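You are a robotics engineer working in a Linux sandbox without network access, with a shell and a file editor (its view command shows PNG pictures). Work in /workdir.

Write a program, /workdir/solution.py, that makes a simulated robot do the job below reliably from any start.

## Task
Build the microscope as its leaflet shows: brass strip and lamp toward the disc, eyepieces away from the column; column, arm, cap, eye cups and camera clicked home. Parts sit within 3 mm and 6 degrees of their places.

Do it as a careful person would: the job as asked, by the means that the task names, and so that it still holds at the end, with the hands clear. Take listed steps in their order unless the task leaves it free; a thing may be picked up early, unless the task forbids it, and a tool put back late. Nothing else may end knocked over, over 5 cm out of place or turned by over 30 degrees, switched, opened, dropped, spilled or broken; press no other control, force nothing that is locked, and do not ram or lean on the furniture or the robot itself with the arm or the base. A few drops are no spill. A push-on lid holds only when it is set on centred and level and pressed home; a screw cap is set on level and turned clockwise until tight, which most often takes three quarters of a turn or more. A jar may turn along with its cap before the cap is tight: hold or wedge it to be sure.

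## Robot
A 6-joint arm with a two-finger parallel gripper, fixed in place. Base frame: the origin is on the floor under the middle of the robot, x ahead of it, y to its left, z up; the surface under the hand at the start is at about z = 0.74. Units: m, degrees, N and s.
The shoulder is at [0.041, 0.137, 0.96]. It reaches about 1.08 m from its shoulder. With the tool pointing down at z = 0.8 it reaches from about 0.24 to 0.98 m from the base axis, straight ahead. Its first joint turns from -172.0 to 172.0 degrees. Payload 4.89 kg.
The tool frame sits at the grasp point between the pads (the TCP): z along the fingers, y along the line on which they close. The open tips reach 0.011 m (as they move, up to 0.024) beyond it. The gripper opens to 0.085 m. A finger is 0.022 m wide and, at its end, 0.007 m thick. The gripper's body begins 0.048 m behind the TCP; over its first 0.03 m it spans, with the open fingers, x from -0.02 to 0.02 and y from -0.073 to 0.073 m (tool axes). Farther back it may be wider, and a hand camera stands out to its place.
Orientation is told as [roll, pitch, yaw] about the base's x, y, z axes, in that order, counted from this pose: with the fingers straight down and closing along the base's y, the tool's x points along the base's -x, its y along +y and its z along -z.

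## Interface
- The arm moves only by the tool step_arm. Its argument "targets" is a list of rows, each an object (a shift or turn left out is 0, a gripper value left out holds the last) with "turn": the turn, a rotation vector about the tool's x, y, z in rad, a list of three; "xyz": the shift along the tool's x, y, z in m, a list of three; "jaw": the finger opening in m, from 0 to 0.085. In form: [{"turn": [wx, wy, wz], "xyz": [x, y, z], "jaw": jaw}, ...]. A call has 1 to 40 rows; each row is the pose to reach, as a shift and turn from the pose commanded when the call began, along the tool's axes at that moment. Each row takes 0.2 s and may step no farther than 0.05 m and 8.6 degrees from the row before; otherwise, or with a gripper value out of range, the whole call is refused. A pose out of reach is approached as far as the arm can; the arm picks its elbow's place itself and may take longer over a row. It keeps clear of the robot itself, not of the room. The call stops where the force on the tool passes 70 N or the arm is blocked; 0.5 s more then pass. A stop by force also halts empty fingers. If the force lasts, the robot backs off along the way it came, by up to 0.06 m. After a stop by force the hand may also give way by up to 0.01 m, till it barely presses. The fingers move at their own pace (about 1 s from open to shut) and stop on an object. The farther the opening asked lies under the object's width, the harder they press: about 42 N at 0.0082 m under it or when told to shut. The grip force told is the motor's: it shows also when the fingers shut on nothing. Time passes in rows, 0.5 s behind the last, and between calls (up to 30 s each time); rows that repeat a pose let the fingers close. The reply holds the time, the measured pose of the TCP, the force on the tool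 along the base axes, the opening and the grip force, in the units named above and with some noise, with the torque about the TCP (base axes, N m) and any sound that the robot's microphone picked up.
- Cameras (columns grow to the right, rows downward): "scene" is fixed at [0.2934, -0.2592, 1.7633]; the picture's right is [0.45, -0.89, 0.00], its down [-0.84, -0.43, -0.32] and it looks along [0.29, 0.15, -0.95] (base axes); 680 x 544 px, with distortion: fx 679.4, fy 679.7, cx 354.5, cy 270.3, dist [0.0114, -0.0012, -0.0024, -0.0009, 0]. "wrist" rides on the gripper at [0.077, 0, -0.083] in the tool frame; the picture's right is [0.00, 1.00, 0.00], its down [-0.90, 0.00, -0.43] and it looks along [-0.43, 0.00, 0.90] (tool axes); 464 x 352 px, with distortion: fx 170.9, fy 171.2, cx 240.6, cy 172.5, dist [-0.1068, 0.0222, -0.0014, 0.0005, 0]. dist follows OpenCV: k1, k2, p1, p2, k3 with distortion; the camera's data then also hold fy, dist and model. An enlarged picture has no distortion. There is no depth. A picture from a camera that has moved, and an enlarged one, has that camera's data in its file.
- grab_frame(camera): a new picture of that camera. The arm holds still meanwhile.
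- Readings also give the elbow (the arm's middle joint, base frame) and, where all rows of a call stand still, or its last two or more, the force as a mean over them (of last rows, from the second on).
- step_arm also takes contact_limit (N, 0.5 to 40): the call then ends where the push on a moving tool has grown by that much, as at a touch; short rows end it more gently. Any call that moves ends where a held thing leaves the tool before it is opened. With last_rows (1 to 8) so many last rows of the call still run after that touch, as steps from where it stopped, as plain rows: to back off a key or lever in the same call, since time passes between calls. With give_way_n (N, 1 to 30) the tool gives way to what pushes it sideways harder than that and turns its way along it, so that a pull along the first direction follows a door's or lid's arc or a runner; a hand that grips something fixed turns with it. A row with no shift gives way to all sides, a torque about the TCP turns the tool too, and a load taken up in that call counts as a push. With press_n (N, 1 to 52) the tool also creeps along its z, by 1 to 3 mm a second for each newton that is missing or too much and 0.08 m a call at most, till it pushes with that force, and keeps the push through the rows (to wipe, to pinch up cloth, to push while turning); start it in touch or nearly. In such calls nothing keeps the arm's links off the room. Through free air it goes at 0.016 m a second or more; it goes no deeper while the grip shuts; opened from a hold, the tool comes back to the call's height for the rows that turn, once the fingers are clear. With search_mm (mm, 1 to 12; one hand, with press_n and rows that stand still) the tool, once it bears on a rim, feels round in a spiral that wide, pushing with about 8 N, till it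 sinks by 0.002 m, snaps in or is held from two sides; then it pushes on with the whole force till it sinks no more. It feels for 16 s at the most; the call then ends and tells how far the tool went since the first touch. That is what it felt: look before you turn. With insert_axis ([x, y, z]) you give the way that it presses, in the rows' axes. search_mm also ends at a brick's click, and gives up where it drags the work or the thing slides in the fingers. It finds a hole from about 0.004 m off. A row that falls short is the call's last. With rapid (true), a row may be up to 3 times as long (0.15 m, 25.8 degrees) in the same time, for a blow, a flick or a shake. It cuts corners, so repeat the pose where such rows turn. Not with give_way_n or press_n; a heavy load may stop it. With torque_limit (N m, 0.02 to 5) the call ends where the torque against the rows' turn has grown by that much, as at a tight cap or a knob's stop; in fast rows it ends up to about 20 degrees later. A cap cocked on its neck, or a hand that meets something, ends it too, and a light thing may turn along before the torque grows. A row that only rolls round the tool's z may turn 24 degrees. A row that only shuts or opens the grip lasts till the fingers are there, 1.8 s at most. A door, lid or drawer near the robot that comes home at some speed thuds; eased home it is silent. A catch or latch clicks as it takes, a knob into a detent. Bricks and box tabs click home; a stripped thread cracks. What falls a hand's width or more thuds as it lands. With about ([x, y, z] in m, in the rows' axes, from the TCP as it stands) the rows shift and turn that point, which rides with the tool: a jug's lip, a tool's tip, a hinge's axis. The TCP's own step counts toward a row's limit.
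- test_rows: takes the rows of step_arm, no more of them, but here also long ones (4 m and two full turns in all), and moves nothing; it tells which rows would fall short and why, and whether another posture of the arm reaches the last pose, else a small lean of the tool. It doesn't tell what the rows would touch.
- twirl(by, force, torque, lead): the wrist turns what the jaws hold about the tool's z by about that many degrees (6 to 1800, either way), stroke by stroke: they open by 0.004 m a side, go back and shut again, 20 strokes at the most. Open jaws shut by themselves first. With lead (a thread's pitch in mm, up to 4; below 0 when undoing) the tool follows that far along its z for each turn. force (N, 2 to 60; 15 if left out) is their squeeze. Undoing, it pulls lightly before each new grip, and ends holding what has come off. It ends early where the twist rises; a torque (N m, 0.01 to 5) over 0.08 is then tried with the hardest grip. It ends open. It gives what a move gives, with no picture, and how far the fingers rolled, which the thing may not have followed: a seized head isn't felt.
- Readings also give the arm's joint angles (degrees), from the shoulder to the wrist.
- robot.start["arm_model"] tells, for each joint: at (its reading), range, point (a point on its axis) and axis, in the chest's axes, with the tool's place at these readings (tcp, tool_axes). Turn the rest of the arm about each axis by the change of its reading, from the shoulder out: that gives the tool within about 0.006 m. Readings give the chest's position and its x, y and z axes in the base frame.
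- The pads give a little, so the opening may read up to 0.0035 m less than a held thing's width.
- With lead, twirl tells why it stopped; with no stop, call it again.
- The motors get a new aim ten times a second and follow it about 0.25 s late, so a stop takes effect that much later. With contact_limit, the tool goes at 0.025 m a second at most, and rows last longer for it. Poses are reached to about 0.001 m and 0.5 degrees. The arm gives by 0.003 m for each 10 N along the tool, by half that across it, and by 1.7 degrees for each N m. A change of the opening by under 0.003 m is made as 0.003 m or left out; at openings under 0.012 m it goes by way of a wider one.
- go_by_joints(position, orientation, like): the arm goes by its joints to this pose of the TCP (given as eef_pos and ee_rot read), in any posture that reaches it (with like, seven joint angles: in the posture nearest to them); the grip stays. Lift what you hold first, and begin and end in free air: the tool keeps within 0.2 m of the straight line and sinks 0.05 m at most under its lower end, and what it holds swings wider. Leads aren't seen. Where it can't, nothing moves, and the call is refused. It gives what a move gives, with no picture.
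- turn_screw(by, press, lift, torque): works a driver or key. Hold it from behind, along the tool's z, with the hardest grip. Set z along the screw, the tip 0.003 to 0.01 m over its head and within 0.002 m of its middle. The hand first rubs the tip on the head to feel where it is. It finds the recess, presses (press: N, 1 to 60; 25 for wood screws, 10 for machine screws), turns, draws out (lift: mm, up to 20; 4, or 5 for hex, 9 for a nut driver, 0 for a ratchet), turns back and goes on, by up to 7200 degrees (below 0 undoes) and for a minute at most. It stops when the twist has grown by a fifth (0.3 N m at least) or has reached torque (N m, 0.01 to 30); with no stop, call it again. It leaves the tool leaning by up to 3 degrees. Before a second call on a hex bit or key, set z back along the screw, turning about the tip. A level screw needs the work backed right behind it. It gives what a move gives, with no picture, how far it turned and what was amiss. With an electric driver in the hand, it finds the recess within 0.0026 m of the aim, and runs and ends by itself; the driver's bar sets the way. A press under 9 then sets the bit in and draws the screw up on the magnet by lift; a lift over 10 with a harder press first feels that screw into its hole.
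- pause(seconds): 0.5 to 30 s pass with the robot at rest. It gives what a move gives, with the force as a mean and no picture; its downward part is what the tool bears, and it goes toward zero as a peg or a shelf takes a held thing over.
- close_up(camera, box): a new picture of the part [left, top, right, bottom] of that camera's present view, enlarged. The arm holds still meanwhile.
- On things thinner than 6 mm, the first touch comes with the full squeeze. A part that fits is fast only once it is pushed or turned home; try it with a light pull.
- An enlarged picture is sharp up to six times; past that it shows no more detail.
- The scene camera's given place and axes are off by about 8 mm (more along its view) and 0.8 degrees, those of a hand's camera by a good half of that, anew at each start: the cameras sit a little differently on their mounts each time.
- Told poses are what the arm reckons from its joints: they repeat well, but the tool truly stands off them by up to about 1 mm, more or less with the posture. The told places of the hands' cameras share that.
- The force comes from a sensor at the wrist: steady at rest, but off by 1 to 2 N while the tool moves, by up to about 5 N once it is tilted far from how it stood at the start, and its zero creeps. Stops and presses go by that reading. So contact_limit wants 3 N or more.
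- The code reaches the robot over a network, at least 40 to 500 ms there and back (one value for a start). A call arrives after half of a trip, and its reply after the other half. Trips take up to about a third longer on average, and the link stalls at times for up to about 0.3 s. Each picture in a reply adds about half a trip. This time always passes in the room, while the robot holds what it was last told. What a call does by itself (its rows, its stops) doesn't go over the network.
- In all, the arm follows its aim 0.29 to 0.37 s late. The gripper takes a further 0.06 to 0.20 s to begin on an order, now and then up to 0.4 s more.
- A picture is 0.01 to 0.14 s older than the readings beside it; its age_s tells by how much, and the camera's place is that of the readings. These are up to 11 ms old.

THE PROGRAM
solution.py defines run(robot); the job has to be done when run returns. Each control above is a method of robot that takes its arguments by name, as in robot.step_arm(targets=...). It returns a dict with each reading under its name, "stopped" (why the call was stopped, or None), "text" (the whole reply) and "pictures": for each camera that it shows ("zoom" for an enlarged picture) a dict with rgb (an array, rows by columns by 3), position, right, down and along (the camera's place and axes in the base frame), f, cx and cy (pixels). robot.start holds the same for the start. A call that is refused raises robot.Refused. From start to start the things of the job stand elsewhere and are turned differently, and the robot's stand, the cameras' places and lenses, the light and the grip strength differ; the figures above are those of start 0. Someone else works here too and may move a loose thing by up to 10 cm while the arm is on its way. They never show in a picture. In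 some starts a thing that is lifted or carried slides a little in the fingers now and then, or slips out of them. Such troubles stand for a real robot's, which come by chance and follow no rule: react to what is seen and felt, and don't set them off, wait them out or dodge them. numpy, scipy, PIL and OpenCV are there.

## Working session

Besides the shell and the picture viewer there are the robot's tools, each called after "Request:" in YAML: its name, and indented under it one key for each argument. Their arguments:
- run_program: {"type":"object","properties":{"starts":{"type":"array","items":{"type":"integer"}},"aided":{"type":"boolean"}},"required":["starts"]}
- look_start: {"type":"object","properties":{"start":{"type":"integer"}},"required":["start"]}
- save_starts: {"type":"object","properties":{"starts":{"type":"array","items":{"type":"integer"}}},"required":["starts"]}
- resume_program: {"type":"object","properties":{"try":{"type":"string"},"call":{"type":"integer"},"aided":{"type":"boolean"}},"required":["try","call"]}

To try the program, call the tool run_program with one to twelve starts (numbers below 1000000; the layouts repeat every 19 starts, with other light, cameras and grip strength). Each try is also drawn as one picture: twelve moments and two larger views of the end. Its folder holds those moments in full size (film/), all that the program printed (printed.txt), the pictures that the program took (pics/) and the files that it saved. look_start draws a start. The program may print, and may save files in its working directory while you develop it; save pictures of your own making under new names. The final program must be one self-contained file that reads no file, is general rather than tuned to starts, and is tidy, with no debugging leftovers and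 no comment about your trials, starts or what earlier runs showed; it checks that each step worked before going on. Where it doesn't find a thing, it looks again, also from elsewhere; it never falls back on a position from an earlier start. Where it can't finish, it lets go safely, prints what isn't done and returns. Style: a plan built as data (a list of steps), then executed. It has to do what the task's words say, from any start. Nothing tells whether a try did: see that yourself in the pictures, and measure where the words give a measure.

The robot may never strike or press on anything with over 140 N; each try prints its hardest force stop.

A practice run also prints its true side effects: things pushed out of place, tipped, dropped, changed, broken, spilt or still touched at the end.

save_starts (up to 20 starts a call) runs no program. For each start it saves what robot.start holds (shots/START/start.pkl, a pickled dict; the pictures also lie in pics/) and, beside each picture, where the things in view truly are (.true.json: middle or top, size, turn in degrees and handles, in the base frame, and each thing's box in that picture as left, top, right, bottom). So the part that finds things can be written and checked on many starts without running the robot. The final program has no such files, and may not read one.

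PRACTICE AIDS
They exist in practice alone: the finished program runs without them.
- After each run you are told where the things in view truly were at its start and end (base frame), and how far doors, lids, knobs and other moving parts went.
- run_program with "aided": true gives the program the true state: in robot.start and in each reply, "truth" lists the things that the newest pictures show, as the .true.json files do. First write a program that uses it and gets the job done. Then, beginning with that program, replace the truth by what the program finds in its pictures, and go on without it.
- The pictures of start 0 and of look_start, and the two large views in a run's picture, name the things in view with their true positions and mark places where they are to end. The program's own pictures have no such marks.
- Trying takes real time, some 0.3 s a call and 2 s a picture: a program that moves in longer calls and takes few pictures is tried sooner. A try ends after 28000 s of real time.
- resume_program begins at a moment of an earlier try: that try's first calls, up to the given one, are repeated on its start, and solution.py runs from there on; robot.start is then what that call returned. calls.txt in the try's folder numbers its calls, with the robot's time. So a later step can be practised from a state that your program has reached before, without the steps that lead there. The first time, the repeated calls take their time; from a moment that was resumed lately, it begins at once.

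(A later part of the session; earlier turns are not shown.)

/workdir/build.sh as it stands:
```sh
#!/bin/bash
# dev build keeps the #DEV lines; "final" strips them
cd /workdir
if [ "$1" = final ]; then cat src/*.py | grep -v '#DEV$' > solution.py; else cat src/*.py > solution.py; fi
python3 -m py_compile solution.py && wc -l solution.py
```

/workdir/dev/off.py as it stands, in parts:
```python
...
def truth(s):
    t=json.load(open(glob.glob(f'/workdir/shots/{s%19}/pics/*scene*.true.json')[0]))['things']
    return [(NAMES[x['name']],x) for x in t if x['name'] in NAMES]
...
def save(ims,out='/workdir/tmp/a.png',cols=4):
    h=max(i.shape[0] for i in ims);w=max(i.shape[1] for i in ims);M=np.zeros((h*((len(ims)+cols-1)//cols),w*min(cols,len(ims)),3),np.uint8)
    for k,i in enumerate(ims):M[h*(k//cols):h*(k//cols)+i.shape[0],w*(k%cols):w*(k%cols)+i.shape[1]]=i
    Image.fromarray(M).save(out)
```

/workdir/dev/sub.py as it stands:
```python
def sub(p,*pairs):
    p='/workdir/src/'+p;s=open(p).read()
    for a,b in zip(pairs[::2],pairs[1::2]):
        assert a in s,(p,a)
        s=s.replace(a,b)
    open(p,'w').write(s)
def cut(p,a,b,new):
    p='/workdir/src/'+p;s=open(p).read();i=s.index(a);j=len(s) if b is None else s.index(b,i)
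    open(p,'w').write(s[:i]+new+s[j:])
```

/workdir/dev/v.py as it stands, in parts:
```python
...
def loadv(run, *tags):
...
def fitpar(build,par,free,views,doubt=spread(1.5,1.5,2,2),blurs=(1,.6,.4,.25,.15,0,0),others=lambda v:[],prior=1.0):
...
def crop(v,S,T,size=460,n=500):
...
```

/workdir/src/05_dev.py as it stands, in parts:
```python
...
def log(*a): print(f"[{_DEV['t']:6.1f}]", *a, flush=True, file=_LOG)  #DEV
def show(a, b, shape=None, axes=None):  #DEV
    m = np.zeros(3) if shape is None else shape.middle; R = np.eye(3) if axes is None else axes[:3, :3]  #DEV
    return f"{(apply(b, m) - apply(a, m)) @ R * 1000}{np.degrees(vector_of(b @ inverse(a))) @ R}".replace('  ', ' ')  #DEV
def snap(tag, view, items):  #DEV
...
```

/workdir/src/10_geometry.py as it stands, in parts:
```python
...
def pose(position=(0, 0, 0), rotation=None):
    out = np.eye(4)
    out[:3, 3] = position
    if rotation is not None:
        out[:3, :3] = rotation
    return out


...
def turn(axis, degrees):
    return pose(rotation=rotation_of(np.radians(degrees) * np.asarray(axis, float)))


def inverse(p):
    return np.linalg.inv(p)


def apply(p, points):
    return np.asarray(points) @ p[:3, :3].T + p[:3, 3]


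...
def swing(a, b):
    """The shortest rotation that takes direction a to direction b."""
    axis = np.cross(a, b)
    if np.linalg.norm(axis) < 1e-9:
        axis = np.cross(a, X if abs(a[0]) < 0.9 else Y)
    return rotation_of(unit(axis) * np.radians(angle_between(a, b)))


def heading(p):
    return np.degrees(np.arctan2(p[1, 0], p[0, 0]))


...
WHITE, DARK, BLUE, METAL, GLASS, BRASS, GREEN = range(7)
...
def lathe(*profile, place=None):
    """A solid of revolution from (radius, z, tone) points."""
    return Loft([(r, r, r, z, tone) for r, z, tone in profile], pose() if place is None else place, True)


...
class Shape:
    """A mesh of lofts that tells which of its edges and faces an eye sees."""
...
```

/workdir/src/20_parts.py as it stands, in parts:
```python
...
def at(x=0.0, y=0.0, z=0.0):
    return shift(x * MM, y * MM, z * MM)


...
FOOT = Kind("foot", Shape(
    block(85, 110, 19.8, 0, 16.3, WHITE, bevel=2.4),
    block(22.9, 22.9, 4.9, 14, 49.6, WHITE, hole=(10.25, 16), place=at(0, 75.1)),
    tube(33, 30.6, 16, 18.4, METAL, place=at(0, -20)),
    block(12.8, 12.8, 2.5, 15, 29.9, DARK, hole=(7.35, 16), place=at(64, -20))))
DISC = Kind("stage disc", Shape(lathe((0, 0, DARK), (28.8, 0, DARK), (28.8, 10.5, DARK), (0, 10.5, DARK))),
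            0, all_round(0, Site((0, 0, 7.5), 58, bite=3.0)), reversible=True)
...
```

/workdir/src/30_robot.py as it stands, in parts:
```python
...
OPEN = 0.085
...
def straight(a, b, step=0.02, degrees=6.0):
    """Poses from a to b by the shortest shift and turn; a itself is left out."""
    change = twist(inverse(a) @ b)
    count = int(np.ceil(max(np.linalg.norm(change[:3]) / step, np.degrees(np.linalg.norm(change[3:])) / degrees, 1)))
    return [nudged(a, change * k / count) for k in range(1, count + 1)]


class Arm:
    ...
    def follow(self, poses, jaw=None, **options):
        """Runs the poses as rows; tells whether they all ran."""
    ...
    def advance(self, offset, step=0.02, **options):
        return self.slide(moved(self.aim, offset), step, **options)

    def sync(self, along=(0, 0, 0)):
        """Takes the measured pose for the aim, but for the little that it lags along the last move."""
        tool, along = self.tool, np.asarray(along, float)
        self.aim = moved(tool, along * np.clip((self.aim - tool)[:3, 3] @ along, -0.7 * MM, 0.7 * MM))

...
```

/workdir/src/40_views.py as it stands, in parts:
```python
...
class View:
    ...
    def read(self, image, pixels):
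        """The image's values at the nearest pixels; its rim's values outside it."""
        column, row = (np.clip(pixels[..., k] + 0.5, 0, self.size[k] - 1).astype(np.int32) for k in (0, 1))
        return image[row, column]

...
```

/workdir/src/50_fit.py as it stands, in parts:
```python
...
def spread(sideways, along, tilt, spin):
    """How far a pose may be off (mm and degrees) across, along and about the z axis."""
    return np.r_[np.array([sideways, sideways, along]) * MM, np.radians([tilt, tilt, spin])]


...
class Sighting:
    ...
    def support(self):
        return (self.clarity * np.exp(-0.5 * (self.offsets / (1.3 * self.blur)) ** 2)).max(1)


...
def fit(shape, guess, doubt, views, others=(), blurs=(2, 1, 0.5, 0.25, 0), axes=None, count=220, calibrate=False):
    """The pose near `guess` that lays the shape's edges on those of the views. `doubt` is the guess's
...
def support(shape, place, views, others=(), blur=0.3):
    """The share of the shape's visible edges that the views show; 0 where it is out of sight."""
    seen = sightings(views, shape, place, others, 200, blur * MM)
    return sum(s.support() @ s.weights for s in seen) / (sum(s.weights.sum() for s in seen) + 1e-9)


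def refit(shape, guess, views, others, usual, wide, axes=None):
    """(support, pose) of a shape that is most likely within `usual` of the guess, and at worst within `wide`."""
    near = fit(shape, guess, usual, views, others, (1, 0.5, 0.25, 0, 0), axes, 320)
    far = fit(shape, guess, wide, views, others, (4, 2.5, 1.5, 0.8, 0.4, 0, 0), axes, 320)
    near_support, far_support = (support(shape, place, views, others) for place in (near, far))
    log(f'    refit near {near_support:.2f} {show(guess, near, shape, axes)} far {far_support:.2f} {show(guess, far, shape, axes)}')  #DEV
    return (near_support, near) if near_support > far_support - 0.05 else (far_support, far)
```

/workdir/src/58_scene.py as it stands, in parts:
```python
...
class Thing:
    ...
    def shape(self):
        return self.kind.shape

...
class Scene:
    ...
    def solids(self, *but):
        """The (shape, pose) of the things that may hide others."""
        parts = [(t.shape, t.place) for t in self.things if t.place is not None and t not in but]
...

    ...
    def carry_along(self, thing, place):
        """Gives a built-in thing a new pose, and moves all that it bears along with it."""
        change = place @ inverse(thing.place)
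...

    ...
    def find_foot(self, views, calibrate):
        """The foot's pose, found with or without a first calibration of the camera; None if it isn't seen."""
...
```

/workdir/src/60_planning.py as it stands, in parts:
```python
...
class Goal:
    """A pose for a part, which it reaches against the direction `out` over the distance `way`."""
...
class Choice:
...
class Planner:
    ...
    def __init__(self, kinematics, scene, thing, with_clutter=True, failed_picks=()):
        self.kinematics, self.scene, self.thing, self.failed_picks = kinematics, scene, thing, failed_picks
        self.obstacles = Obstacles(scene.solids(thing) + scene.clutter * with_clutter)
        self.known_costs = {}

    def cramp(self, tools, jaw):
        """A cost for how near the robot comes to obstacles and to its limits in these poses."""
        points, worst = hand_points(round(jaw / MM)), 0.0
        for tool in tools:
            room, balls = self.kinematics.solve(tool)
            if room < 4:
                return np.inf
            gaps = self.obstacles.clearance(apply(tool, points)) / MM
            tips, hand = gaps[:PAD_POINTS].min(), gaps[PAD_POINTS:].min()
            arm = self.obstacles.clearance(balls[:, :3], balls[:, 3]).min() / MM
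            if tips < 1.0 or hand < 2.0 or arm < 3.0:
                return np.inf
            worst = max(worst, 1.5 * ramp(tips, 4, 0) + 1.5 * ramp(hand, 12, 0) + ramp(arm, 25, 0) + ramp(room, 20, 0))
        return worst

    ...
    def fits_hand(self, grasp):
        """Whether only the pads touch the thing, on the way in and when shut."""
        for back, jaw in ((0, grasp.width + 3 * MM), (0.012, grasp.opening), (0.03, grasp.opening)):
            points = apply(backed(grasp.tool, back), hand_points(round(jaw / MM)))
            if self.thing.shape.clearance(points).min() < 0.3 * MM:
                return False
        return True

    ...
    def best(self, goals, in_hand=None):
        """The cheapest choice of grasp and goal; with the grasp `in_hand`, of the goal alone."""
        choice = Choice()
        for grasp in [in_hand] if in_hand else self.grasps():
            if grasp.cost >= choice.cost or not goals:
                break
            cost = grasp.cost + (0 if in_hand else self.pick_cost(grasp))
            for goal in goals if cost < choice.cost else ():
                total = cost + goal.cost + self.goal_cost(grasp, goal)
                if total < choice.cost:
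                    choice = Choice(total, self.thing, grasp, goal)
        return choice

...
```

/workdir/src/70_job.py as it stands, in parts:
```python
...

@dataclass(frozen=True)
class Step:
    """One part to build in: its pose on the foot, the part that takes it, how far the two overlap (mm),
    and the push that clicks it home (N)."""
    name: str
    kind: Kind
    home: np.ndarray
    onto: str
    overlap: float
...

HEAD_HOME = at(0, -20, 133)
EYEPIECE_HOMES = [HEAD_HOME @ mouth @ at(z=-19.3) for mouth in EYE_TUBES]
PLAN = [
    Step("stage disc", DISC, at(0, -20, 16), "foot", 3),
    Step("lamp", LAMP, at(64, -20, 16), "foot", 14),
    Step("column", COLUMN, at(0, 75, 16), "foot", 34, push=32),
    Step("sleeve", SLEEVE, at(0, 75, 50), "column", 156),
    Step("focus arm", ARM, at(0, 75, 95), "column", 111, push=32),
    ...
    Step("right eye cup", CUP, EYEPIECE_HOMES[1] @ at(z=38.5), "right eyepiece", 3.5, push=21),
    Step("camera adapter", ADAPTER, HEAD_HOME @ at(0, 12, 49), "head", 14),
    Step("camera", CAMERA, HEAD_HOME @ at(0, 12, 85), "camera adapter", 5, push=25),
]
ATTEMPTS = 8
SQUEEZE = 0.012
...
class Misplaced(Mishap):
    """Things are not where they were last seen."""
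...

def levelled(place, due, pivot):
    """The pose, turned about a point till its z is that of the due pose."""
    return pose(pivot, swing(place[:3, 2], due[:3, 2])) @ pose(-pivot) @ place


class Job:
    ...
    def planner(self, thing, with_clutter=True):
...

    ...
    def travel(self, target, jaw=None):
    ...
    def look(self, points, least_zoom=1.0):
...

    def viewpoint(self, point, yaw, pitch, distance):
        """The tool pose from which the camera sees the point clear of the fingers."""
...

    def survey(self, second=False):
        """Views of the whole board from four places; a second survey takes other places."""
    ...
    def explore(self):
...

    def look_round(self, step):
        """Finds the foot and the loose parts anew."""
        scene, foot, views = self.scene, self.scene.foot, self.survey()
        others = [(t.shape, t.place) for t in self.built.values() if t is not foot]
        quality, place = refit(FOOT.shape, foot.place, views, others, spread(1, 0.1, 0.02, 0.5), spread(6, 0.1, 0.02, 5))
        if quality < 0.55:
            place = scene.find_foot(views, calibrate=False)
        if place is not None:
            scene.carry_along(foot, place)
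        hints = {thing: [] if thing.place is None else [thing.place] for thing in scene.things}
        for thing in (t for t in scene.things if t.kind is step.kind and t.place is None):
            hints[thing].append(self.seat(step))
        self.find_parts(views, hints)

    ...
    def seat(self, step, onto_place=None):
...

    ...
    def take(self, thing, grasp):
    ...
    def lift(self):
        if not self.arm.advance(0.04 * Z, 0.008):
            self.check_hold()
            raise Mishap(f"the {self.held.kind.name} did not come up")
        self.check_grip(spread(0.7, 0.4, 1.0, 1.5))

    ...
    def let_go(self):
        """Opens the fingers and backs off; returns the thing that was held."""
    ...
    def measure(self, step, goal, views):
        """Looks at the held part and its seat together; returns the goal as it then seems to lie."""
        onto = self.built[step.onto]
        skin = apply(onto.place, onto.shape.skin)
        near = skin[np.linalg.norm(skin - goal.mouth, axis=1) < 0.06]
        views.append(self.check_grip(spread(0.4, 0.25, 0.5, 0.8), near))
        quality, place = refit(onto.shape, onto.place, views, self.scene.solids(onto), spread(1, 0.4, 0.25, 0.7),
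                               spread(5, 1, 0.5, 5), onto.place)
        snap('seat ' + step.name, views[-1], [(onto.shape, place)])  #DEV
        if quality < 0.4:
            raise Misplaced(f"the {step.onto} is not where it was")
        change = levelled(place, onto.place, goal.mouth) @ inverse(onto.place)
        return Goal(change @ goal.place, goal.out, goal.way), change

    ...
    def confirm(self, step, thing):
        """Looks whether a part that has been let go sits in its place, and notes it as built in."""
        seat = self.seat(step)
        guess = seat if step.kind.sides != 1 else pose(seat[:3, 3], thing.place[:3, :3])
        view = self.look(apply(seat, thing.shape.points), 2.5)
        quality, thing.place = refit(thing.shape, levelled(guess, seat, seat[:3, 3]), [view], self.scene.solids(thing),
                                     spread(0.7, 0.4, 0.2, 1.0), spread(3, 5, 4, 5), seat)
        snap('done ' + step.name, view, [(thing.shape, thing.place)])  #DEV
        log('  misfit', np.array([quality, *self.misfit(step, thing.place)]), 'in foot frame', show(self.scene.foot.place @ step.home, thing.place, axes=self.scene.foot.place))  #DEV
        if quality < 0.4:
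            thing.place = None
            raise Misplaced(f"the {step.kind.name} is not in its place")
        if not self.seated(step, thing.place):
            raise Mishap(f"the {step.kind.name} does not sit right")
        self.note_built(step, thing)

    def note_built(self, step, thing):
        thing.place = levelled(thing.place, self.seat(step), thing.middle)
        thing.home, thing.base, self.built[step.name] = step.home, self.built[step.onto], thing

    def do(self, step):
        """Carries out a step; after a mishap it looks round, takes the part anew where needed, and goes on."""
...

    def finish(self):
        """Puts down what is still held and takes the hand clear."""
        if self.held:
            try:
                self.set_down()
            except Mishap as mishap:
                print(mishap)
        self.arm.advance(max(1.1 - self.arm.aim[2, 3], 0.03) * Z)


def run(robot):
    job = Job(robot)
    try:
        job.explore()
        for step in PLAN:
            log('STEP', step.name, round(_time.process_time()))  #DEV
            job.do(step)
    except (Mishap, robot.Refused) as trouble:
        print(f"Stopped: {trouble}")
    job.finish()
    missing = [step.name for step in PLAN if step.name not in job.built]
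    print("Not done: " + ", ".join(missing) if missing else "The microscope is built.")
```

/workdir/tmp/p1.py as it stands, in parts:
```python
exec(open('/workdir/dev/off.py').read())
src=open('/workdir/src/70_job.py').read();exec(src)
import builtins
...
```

View /workdir/tmp/a.png

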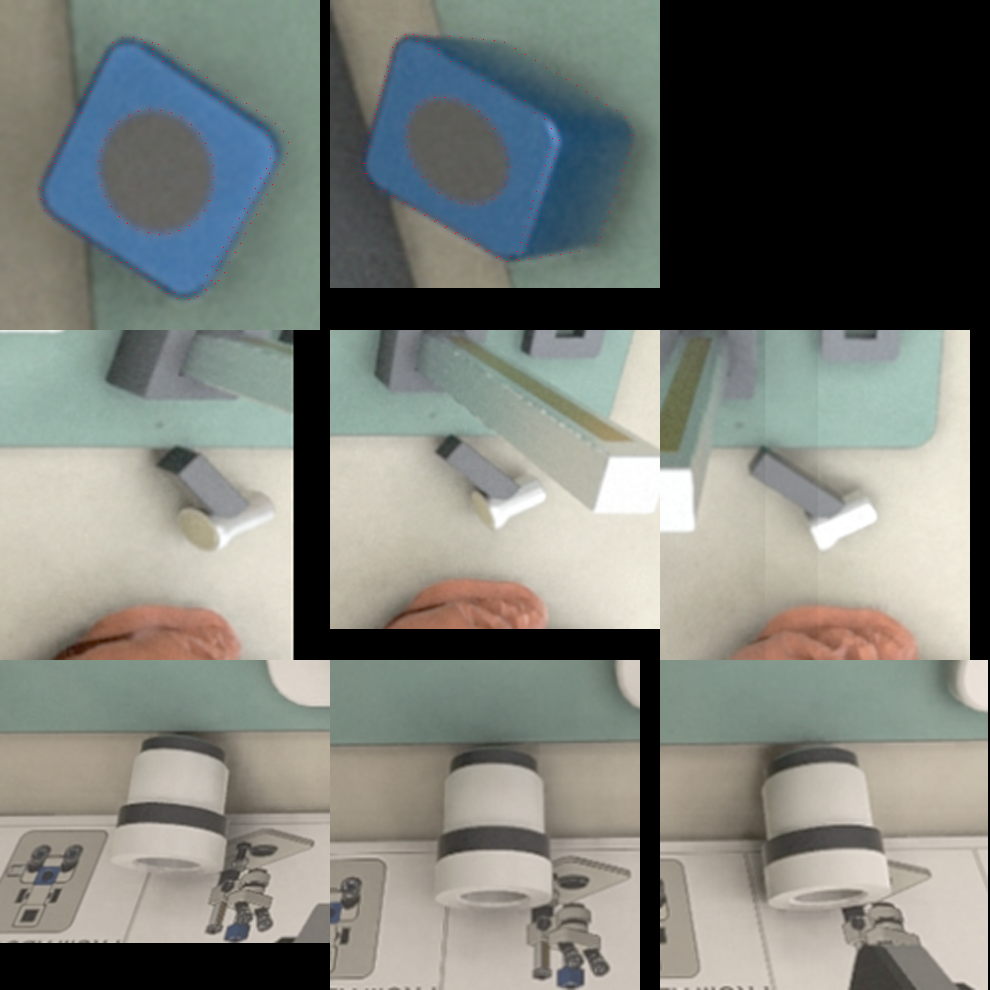

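```bash
cd /workdir && cat > tmp/f4.py <<'EOF'
exec(open('/workdir/dev/v.py').read())
print([(x['name'],x['size']) for k,x in truth(0)])
vs=[]
for r in ['014_start0','014_start12','012_start0','012_start12','013_start0']:
    vs+=[v for v in loadv(r,'sight_stage','grip_stage','done_stage')]
print([v.tag for v in vs])
def build(p): return Shape(lathe((0,0,DARK),(p['r']-p['b'],0,DARK),(p['r'],p['b'],DARK),(p['r'],p['h']-p['b'],DARK),(p['r']-p['b'],p['h'],DARK),(0,p['h'],DARK)))
par,Ts=fitpar(build,dict(r=29,h=10,b=1.0),['r','h','b'],vs)
save([crop(v,build(par),T,400,300) for v,T in list(zip(vs,Ts))[:6]],cols=3)
EOF
python3 tmp/f4.py
```

```text
[('microscope foot', [0.17, 0.22, 0.05]), ('black stage disc', [0.058, 0.058, 0.011]), ('spot lamp', [0.038, 0.024, 0.07]), ('black spacer sleeve', [0.034, 0.034, 0.045]), ('zoom body', [0.055, 0.055, 0.07]), ('binocular head', [0.096, 0.065, 0.08]), ('eyepiece', [0.03, 0.03, 0.042]), ('eyepiece', [0.03, 0.03, 0.042]), ('silver camera adapter', [0.029, 0.029, 0.041]), ('square column', [0.02, 0.02, 0.19]), ('focus arm', [0.078, 0.149, 0.042]), ('column cap', [0.028, 0.028, 0.016]), ('grey eye cup', [0.033, 0.031, 0.014]), ('grey eye cup', [0.033, 0.031, 0.014]), ('blue camera', [0.04, 0.04, 0.04])]Traceback (most recent call last):
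  File "/workdir/tmp/f4.py", line 5, in <module>
    vs+=[v for v in loadv(r,'sight_stage','grip_stage','done_stage')]
                    ~~~~~^^^^^^^^^^^^^^^^^^^^^^^^^^^^^^^^^^^^^^^^^^^
  File "<string>", line 5, in loadv
FileNotFoundError: [Errno 2] No such file or directory: '/workdir/runs/013_start0/views.pkl'
```

View /workdir/tmp/a.png

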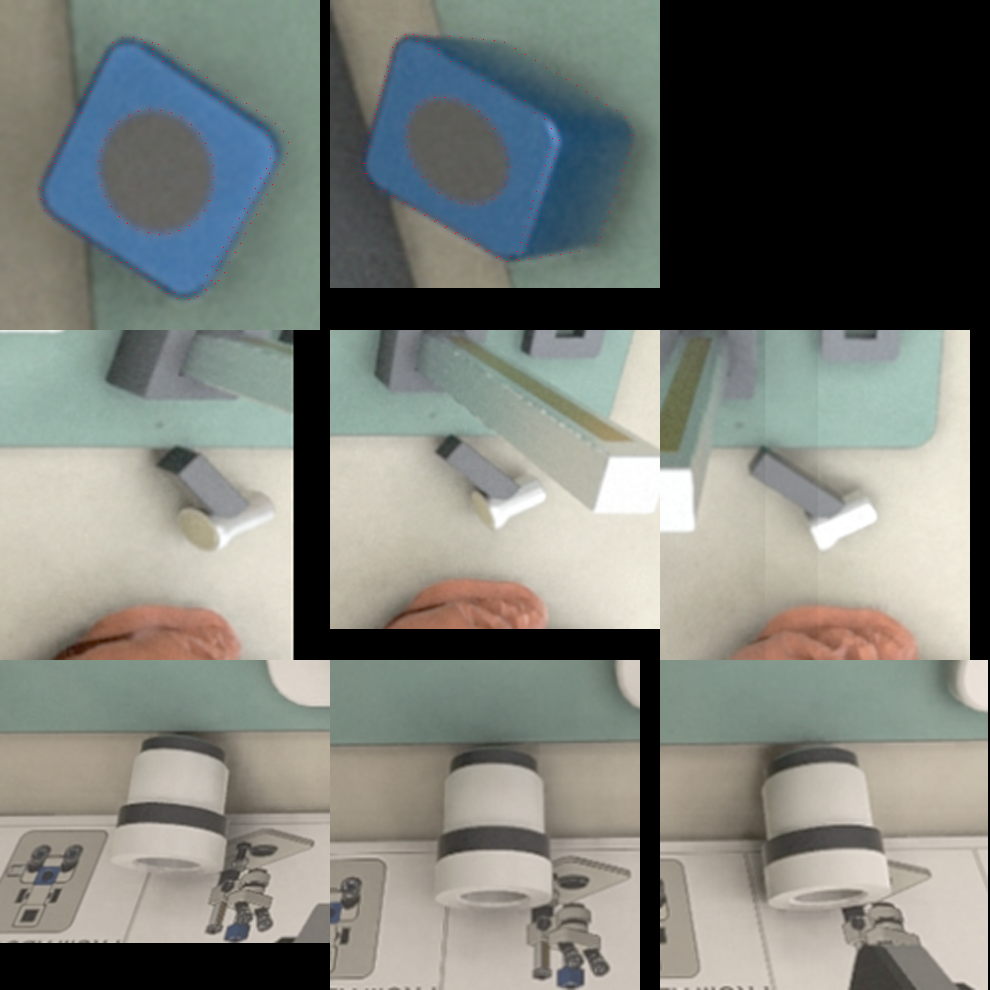

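```bash
cd /workdir && sed -i "s/,'013_start0'//; /^print(\[(x/d" tmp/f4.py && python3 tmp/f4.py
```

```text
['v013_sight_stage_disc', 'v014_sight_stage_disc', 'v015_grip_stage_disc', 'v016_grip_stage_disc', 'v018_grip_stage_disc', 'v020_grip_stage_disc', 'v021_done_stage_disc', 'v013_sight_stage_disc', 'v014_sight_stage_disc', 'v015_grip_stage_disc', 'v016_sight_stage_disc', 'v017_sight_stage_disc', 'v018_grip_stage_disc', 'v019_grip_stage_disc', 'v021_grip_stage_disc', 'v023_grip_stage_disc', 'v024_done_stage_disc', 'v013_sight_stage_disc', 'v014_grip_stage_disc', 'v015_grip_stage_disc', 'v017_grip_stage_disc', 'v019_grip_stage_disc', 'v020_done_stage_disc', 'v013_sight_stage_disc', 'v014_grip_stage_disc', 'v015_grip_stage_disc', 'v017_grip_stage_disc', 'v019_grip_stage_disc', 'v020_done_stage_disc']
r=28.72 h=10.92 b=0.03
  support [0.86 0.85 0.84 0.84 0.8  0.81 0.87 0.84 0.81 0.85 0.87 0.84 0.78 0.84 0.81 0.79 0.89 0.86 0.85 0.84 0.8  0.81 0.9  0.84 0.83 0.83 0.8  0.81 0.91]
```

View /workdir/tmp/a.png

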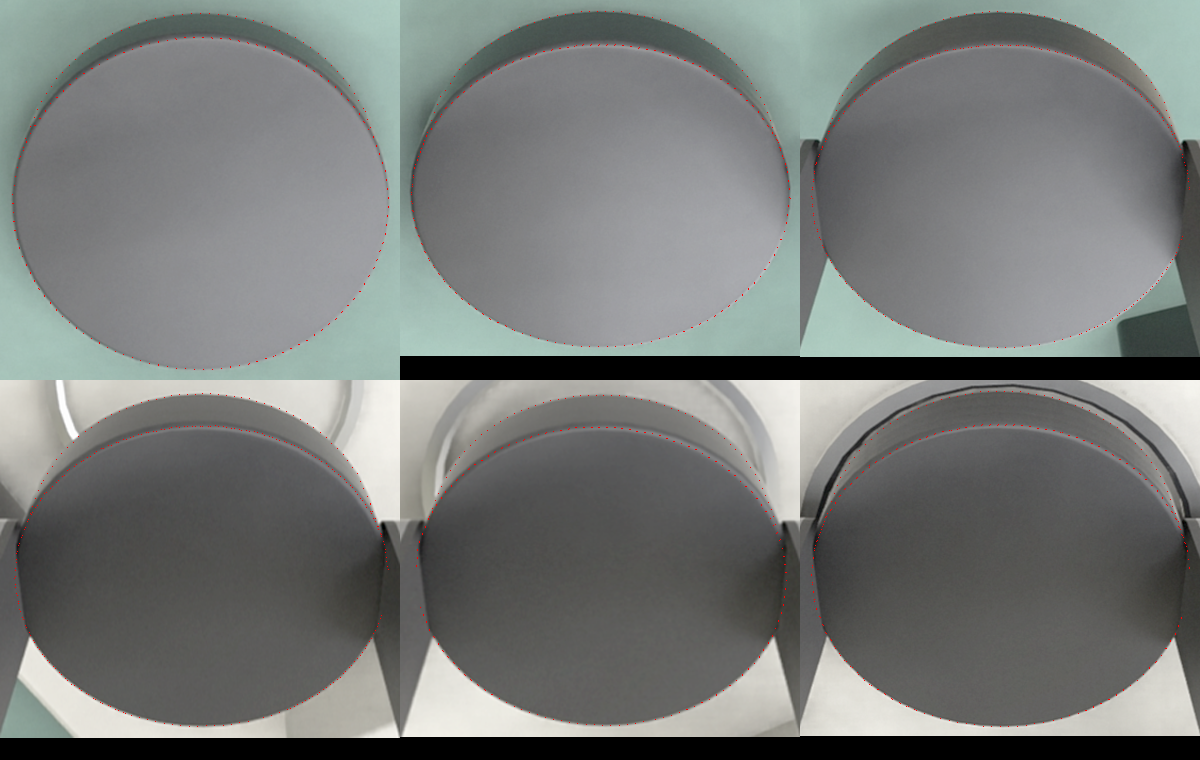

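```bash
cd /workdir && cat > tmp/f4.py <<'EOF'
exec(open('/workdir/dev/v.py').read())
vs=[]
for r in ['014_start0','014_start12','012_start0','012_start12']:
    vs+=[v for v in loadv(r,'sight_stage')]
def build(r,h,b): return Shape(lathe((0,0,DARK),(r-b,0,DARK),(r,b,DARK),(r,h-b,DARK),(r-b,h,DARK),(0,h,DARK)))
for S in (DISC.shape,build(29,11,.6),build(29,11,1.0),build(28.9,10.9,.4),build(28.8,10.8,.01)):
    o=[]
    for v in vs:
        T=v.items[0][1];P=fit(S,T,spread(3,3,.3,.1),[v],(),(1,.5,.25,0,0),count=320);o.append((P[2,3]*1000-748,support(S,P,[v])))
    print(np.array(o).T)
EOF
python3 tmp/f4.py
cat > tmp/e1.py <<'EOF'
exec(open('/workdir/dev/sub.py').read())
sub('60_planning.py',
'''        self.known_costs = {}
''','''        self.known_costs, self.slack = {}, 0.0
''',
'''            if tips < 1.0 or hand < 2.0 or arm < 3.0:''','''            if min(tips - 1, hand - 2, arm - 3) < -self.slack:''',
'''        choice = Choice()
        for grasp in''','''        choice, self.slack = Choice(), 2.0 if in_hand else 0.0
        for grasp in''')
sub('70_job.py',
'''HEAD_HOME = at(0, -20, 133)''','''@dataclass(frozen=True)
class Squaring:
    """Turning a built-in part that swivels in its seat back in line with the foot."""
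    name: str
    part: str


HEAD_HOME = at(0, -20, 133)''',
'''    Step("camera adapter",''','''    Squaring("head in line", "head"),
    Step("camera adapter",''',
'''"camera adapter", 5, push=25),
''','''"camera adapter", 5, push=25),
    Squaring("head still in line", "head"),
''',
'''def levelled(place, due, pivot):
    """The pose, turned about a point till its z is that of the due pose."""
    return pose(pivot, swing(place[:3, 2], due[:3, 2])) @ pose(-pivot) @ place
''','''def levelled(kind, place, due, pivot):
    """The pose, turned about a point till its z is that of the due pose; for a round part, its x too."""
    rotation = swing(place[:3, 2], due[:3, 2]) if kind.sides else due[:3, :3] @ place[:3, :3].T
    return pose(pivot, rotation) @ pose(-pivot) @ place
''',
'levelled(place, onto.place, goal.mouth)','levelled(onto.kind, place, onto.place, goal.mouth)',
'''        guess = seat if step.kind.sides != 1 else pose(seat[:3, 3], thing.place[:3, :3])
''','''        guess = seat if step.kind.sides != 1 else pose(seat[:3, 3], thing.place[:3, :3])
        guess = levelled(step.kind, guess, seat, seat[:3, 3])
''',
'levelled(guess, seat, seat[:3, 3]), [view]','guess, [view]',
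'levelled(thing.place, self.seat(step), thing.middle)','levelled(step.kind, thing.place, self.seat(step), thing.middle)',
'self.arm.advance(0.04 * Z, 0.008):','self.arm.advance(0.04 * Z, 0.005, contact_limit=15):',
'''    def finish(self):''','''    # Squaring the head

    def swivel_of(self, thing):
        """Looks at a built-in part and the foot together; tells by how many degrees it is out of line."""
        scene, foot = self.scene, self.scene.foot
        self.travel(self.viewpoint(thing.middle, 0, 0, 0.27), OPEN)
        views = [self.look(np.concatenate([apply(t.place, t.shape.points) for t in (thing, foot)]), 3.0)]
        quality, place = refit(FOOT.shape, foot.place, views, scene.solids(foot), spread(1, 0.1, 0.02, 0.5),
                               spread(6, 0.1, 0.02, 5))
        if quality < 0.45:
            raise Misplaced("the foot is not where it was")
        foot.place, last, rated = place, thing.place, []
        for angle in (0, -10, 10, -20, 20, -35, 35):
            scene.carry_along(thing, last @ turn(Z, angle))
            others = scene.solids(thing)
            place = fit(thing.shape, thing.place, spread(3, 0.5, 0.2, 6), views, others, (3, 2, 1, 0.5, 0, 0), count=320)
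            rated.append((support(thing.shape, place, views, others), place))
        quality, place = max(rated, key=lambda pair: pair[0])
        scene.carry_along(thing, place if quality > 0.4 else last)
        log('  swivel', np.array([q for q, _ in rated]), 'in foot frame', show(foot.place @ thing.home, thing.place, axes=foot.place))  #DEV
        snap('swivel', views[0], [(thing.shape, thing.place), (foot.shape, foot.place)])  #DEV
        if quality <= 0.4:
            raise Misplaced(f"the {thing.kind.name} is not where it was")
        return heading(inverse(foot.place @ thing.home) @ thing.place)

    def square(self, squaring):
        thing, self.failed_picks = self.built[squaring.part], []
        for _ in range(ATTEMPTS // 2):
            try:
                angle = self.swivel_of(thing)
                if abs(angle) < 2.5:
                    return
                grasp = self.planner(thing, with_clutter=False).best([Goal(thing.place, Z, 0.0)]).grasp
                if grasp is None:
                    break
                self.take(thing, grasp)
                place = self.arm.tool @ inverse(self.grasp.tool)
                self.arm.sync()
                turned = place @ turn(Z, -angle) @ inverse(place) @ self.arm.aim
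                self.arm.follow(straight(self.arm.aim, turned, degrees=2.0) + [turned] * 2)
                self.let_go()
                thing.place = place
                self.scene.carry_along(thing, place @ turn(Z, -angle))
            except Mishap as mishap:
                print(f"{squaring.name}: {mishap}")
                log('MISHAP', mishap)  #DEV
                self.find_foot_again(self.survey())
        self.unsquared = squaring.name

    def finish(self):''')
cut('70_job.py','    def look_round(','        hints = {thing: [] if','''    def find_foot_again(self, views):
        scene, foot = self.scene, self.scene.foot
        others = [(t.shape, t.place) for t in self.built.values() if t is not foot]
        quality, place = refit(FOOT.shape, foot.place, views, others, spread(1, 0.1, 0.02, 0.5), spread(6, 0.1, 0.02, 5))
        if quality < 0.55:
            place = scene.find_foot(views, calibrate=False)
        if place is not None:
            scene.carry_along(foot, place)

    def look_round(self, step):
        """Finds the foot and the loose parts anew."""
        scene, views = self.scene, self.survey()
        self.find_foot_again(views)
''')
sub('70_job.py','''                if abs(angle) < 2.5:
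                    return
''','''                if abs(angle) < 2.5:
                    return True
''','''        self.unsquared = squaring.name
''','''        return False
''')
cut('70_job.py','def run(robot):',None,'''def run(robot):
    job, done = Job(robot), []
    try:
        job.explore()
        for step in PLAN:
            log('STEP', step.name, round(_time.process_time()))  #DEV
            if isinstance(step, Step):
                job.do(step)
            elif not job.square(step):
                continue
            done.append(step)
    except (Mishap, robot.Refused) as trouble:
        print(f"Stopped: {trouble}")
    job.finish()
    missing = [step.name for step in PLAN if not any(step is other for other in done)]
    print("Not done: " + ", ".join(missing) if missing else "The microscope is built.")
''')
EOF
python3 tmp/e1.py; ./build.sh
```

```text
[[0.9  0.56 0.31 0.4  0.69 0.41 0.64 0.78]
 [0.86 0.86 0.83 0.81 0.87 0.86 0.85 0.84]]
[[ 0.01  0.23 -0.66 -0.3   0.01  0.15 -0.26 -0.17]
 [ 0.81  0.81  0.79  0.76  0.82  0.84  0.8   0.8 ]]
[[0.73 0.53 0.12 0.4  0.57 0.53 0.48 0.65]
 [0.74 0.75 0.73 0.71 0.76 0.79 0.74 0.73]]
[[ 0.45  0.43 -0.32 -0.14  0.36  0.31  0.17  0.26]
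 [ 0.83  0.83  0.79  0.78  0.84  0.84  0.81  0.81]]
[[ 0.43  0.06 -0.18 -0.22  0.27 -0.04  0.15  0.3 ]
 [ 0.86  0.85  0.83  0.81  0.87  0.84  0.85  0.84]]
2020 solution.py
```

```bash
cd /workdir && sed -i 's/(28.8, 10.5, DARK), (0, 10.5, DARK)/(28.8, 10.8, DARK), (0, 10.8, DARK)/' src/20_parts.py && ./build.sh
```

```text
2020 solution.py
```

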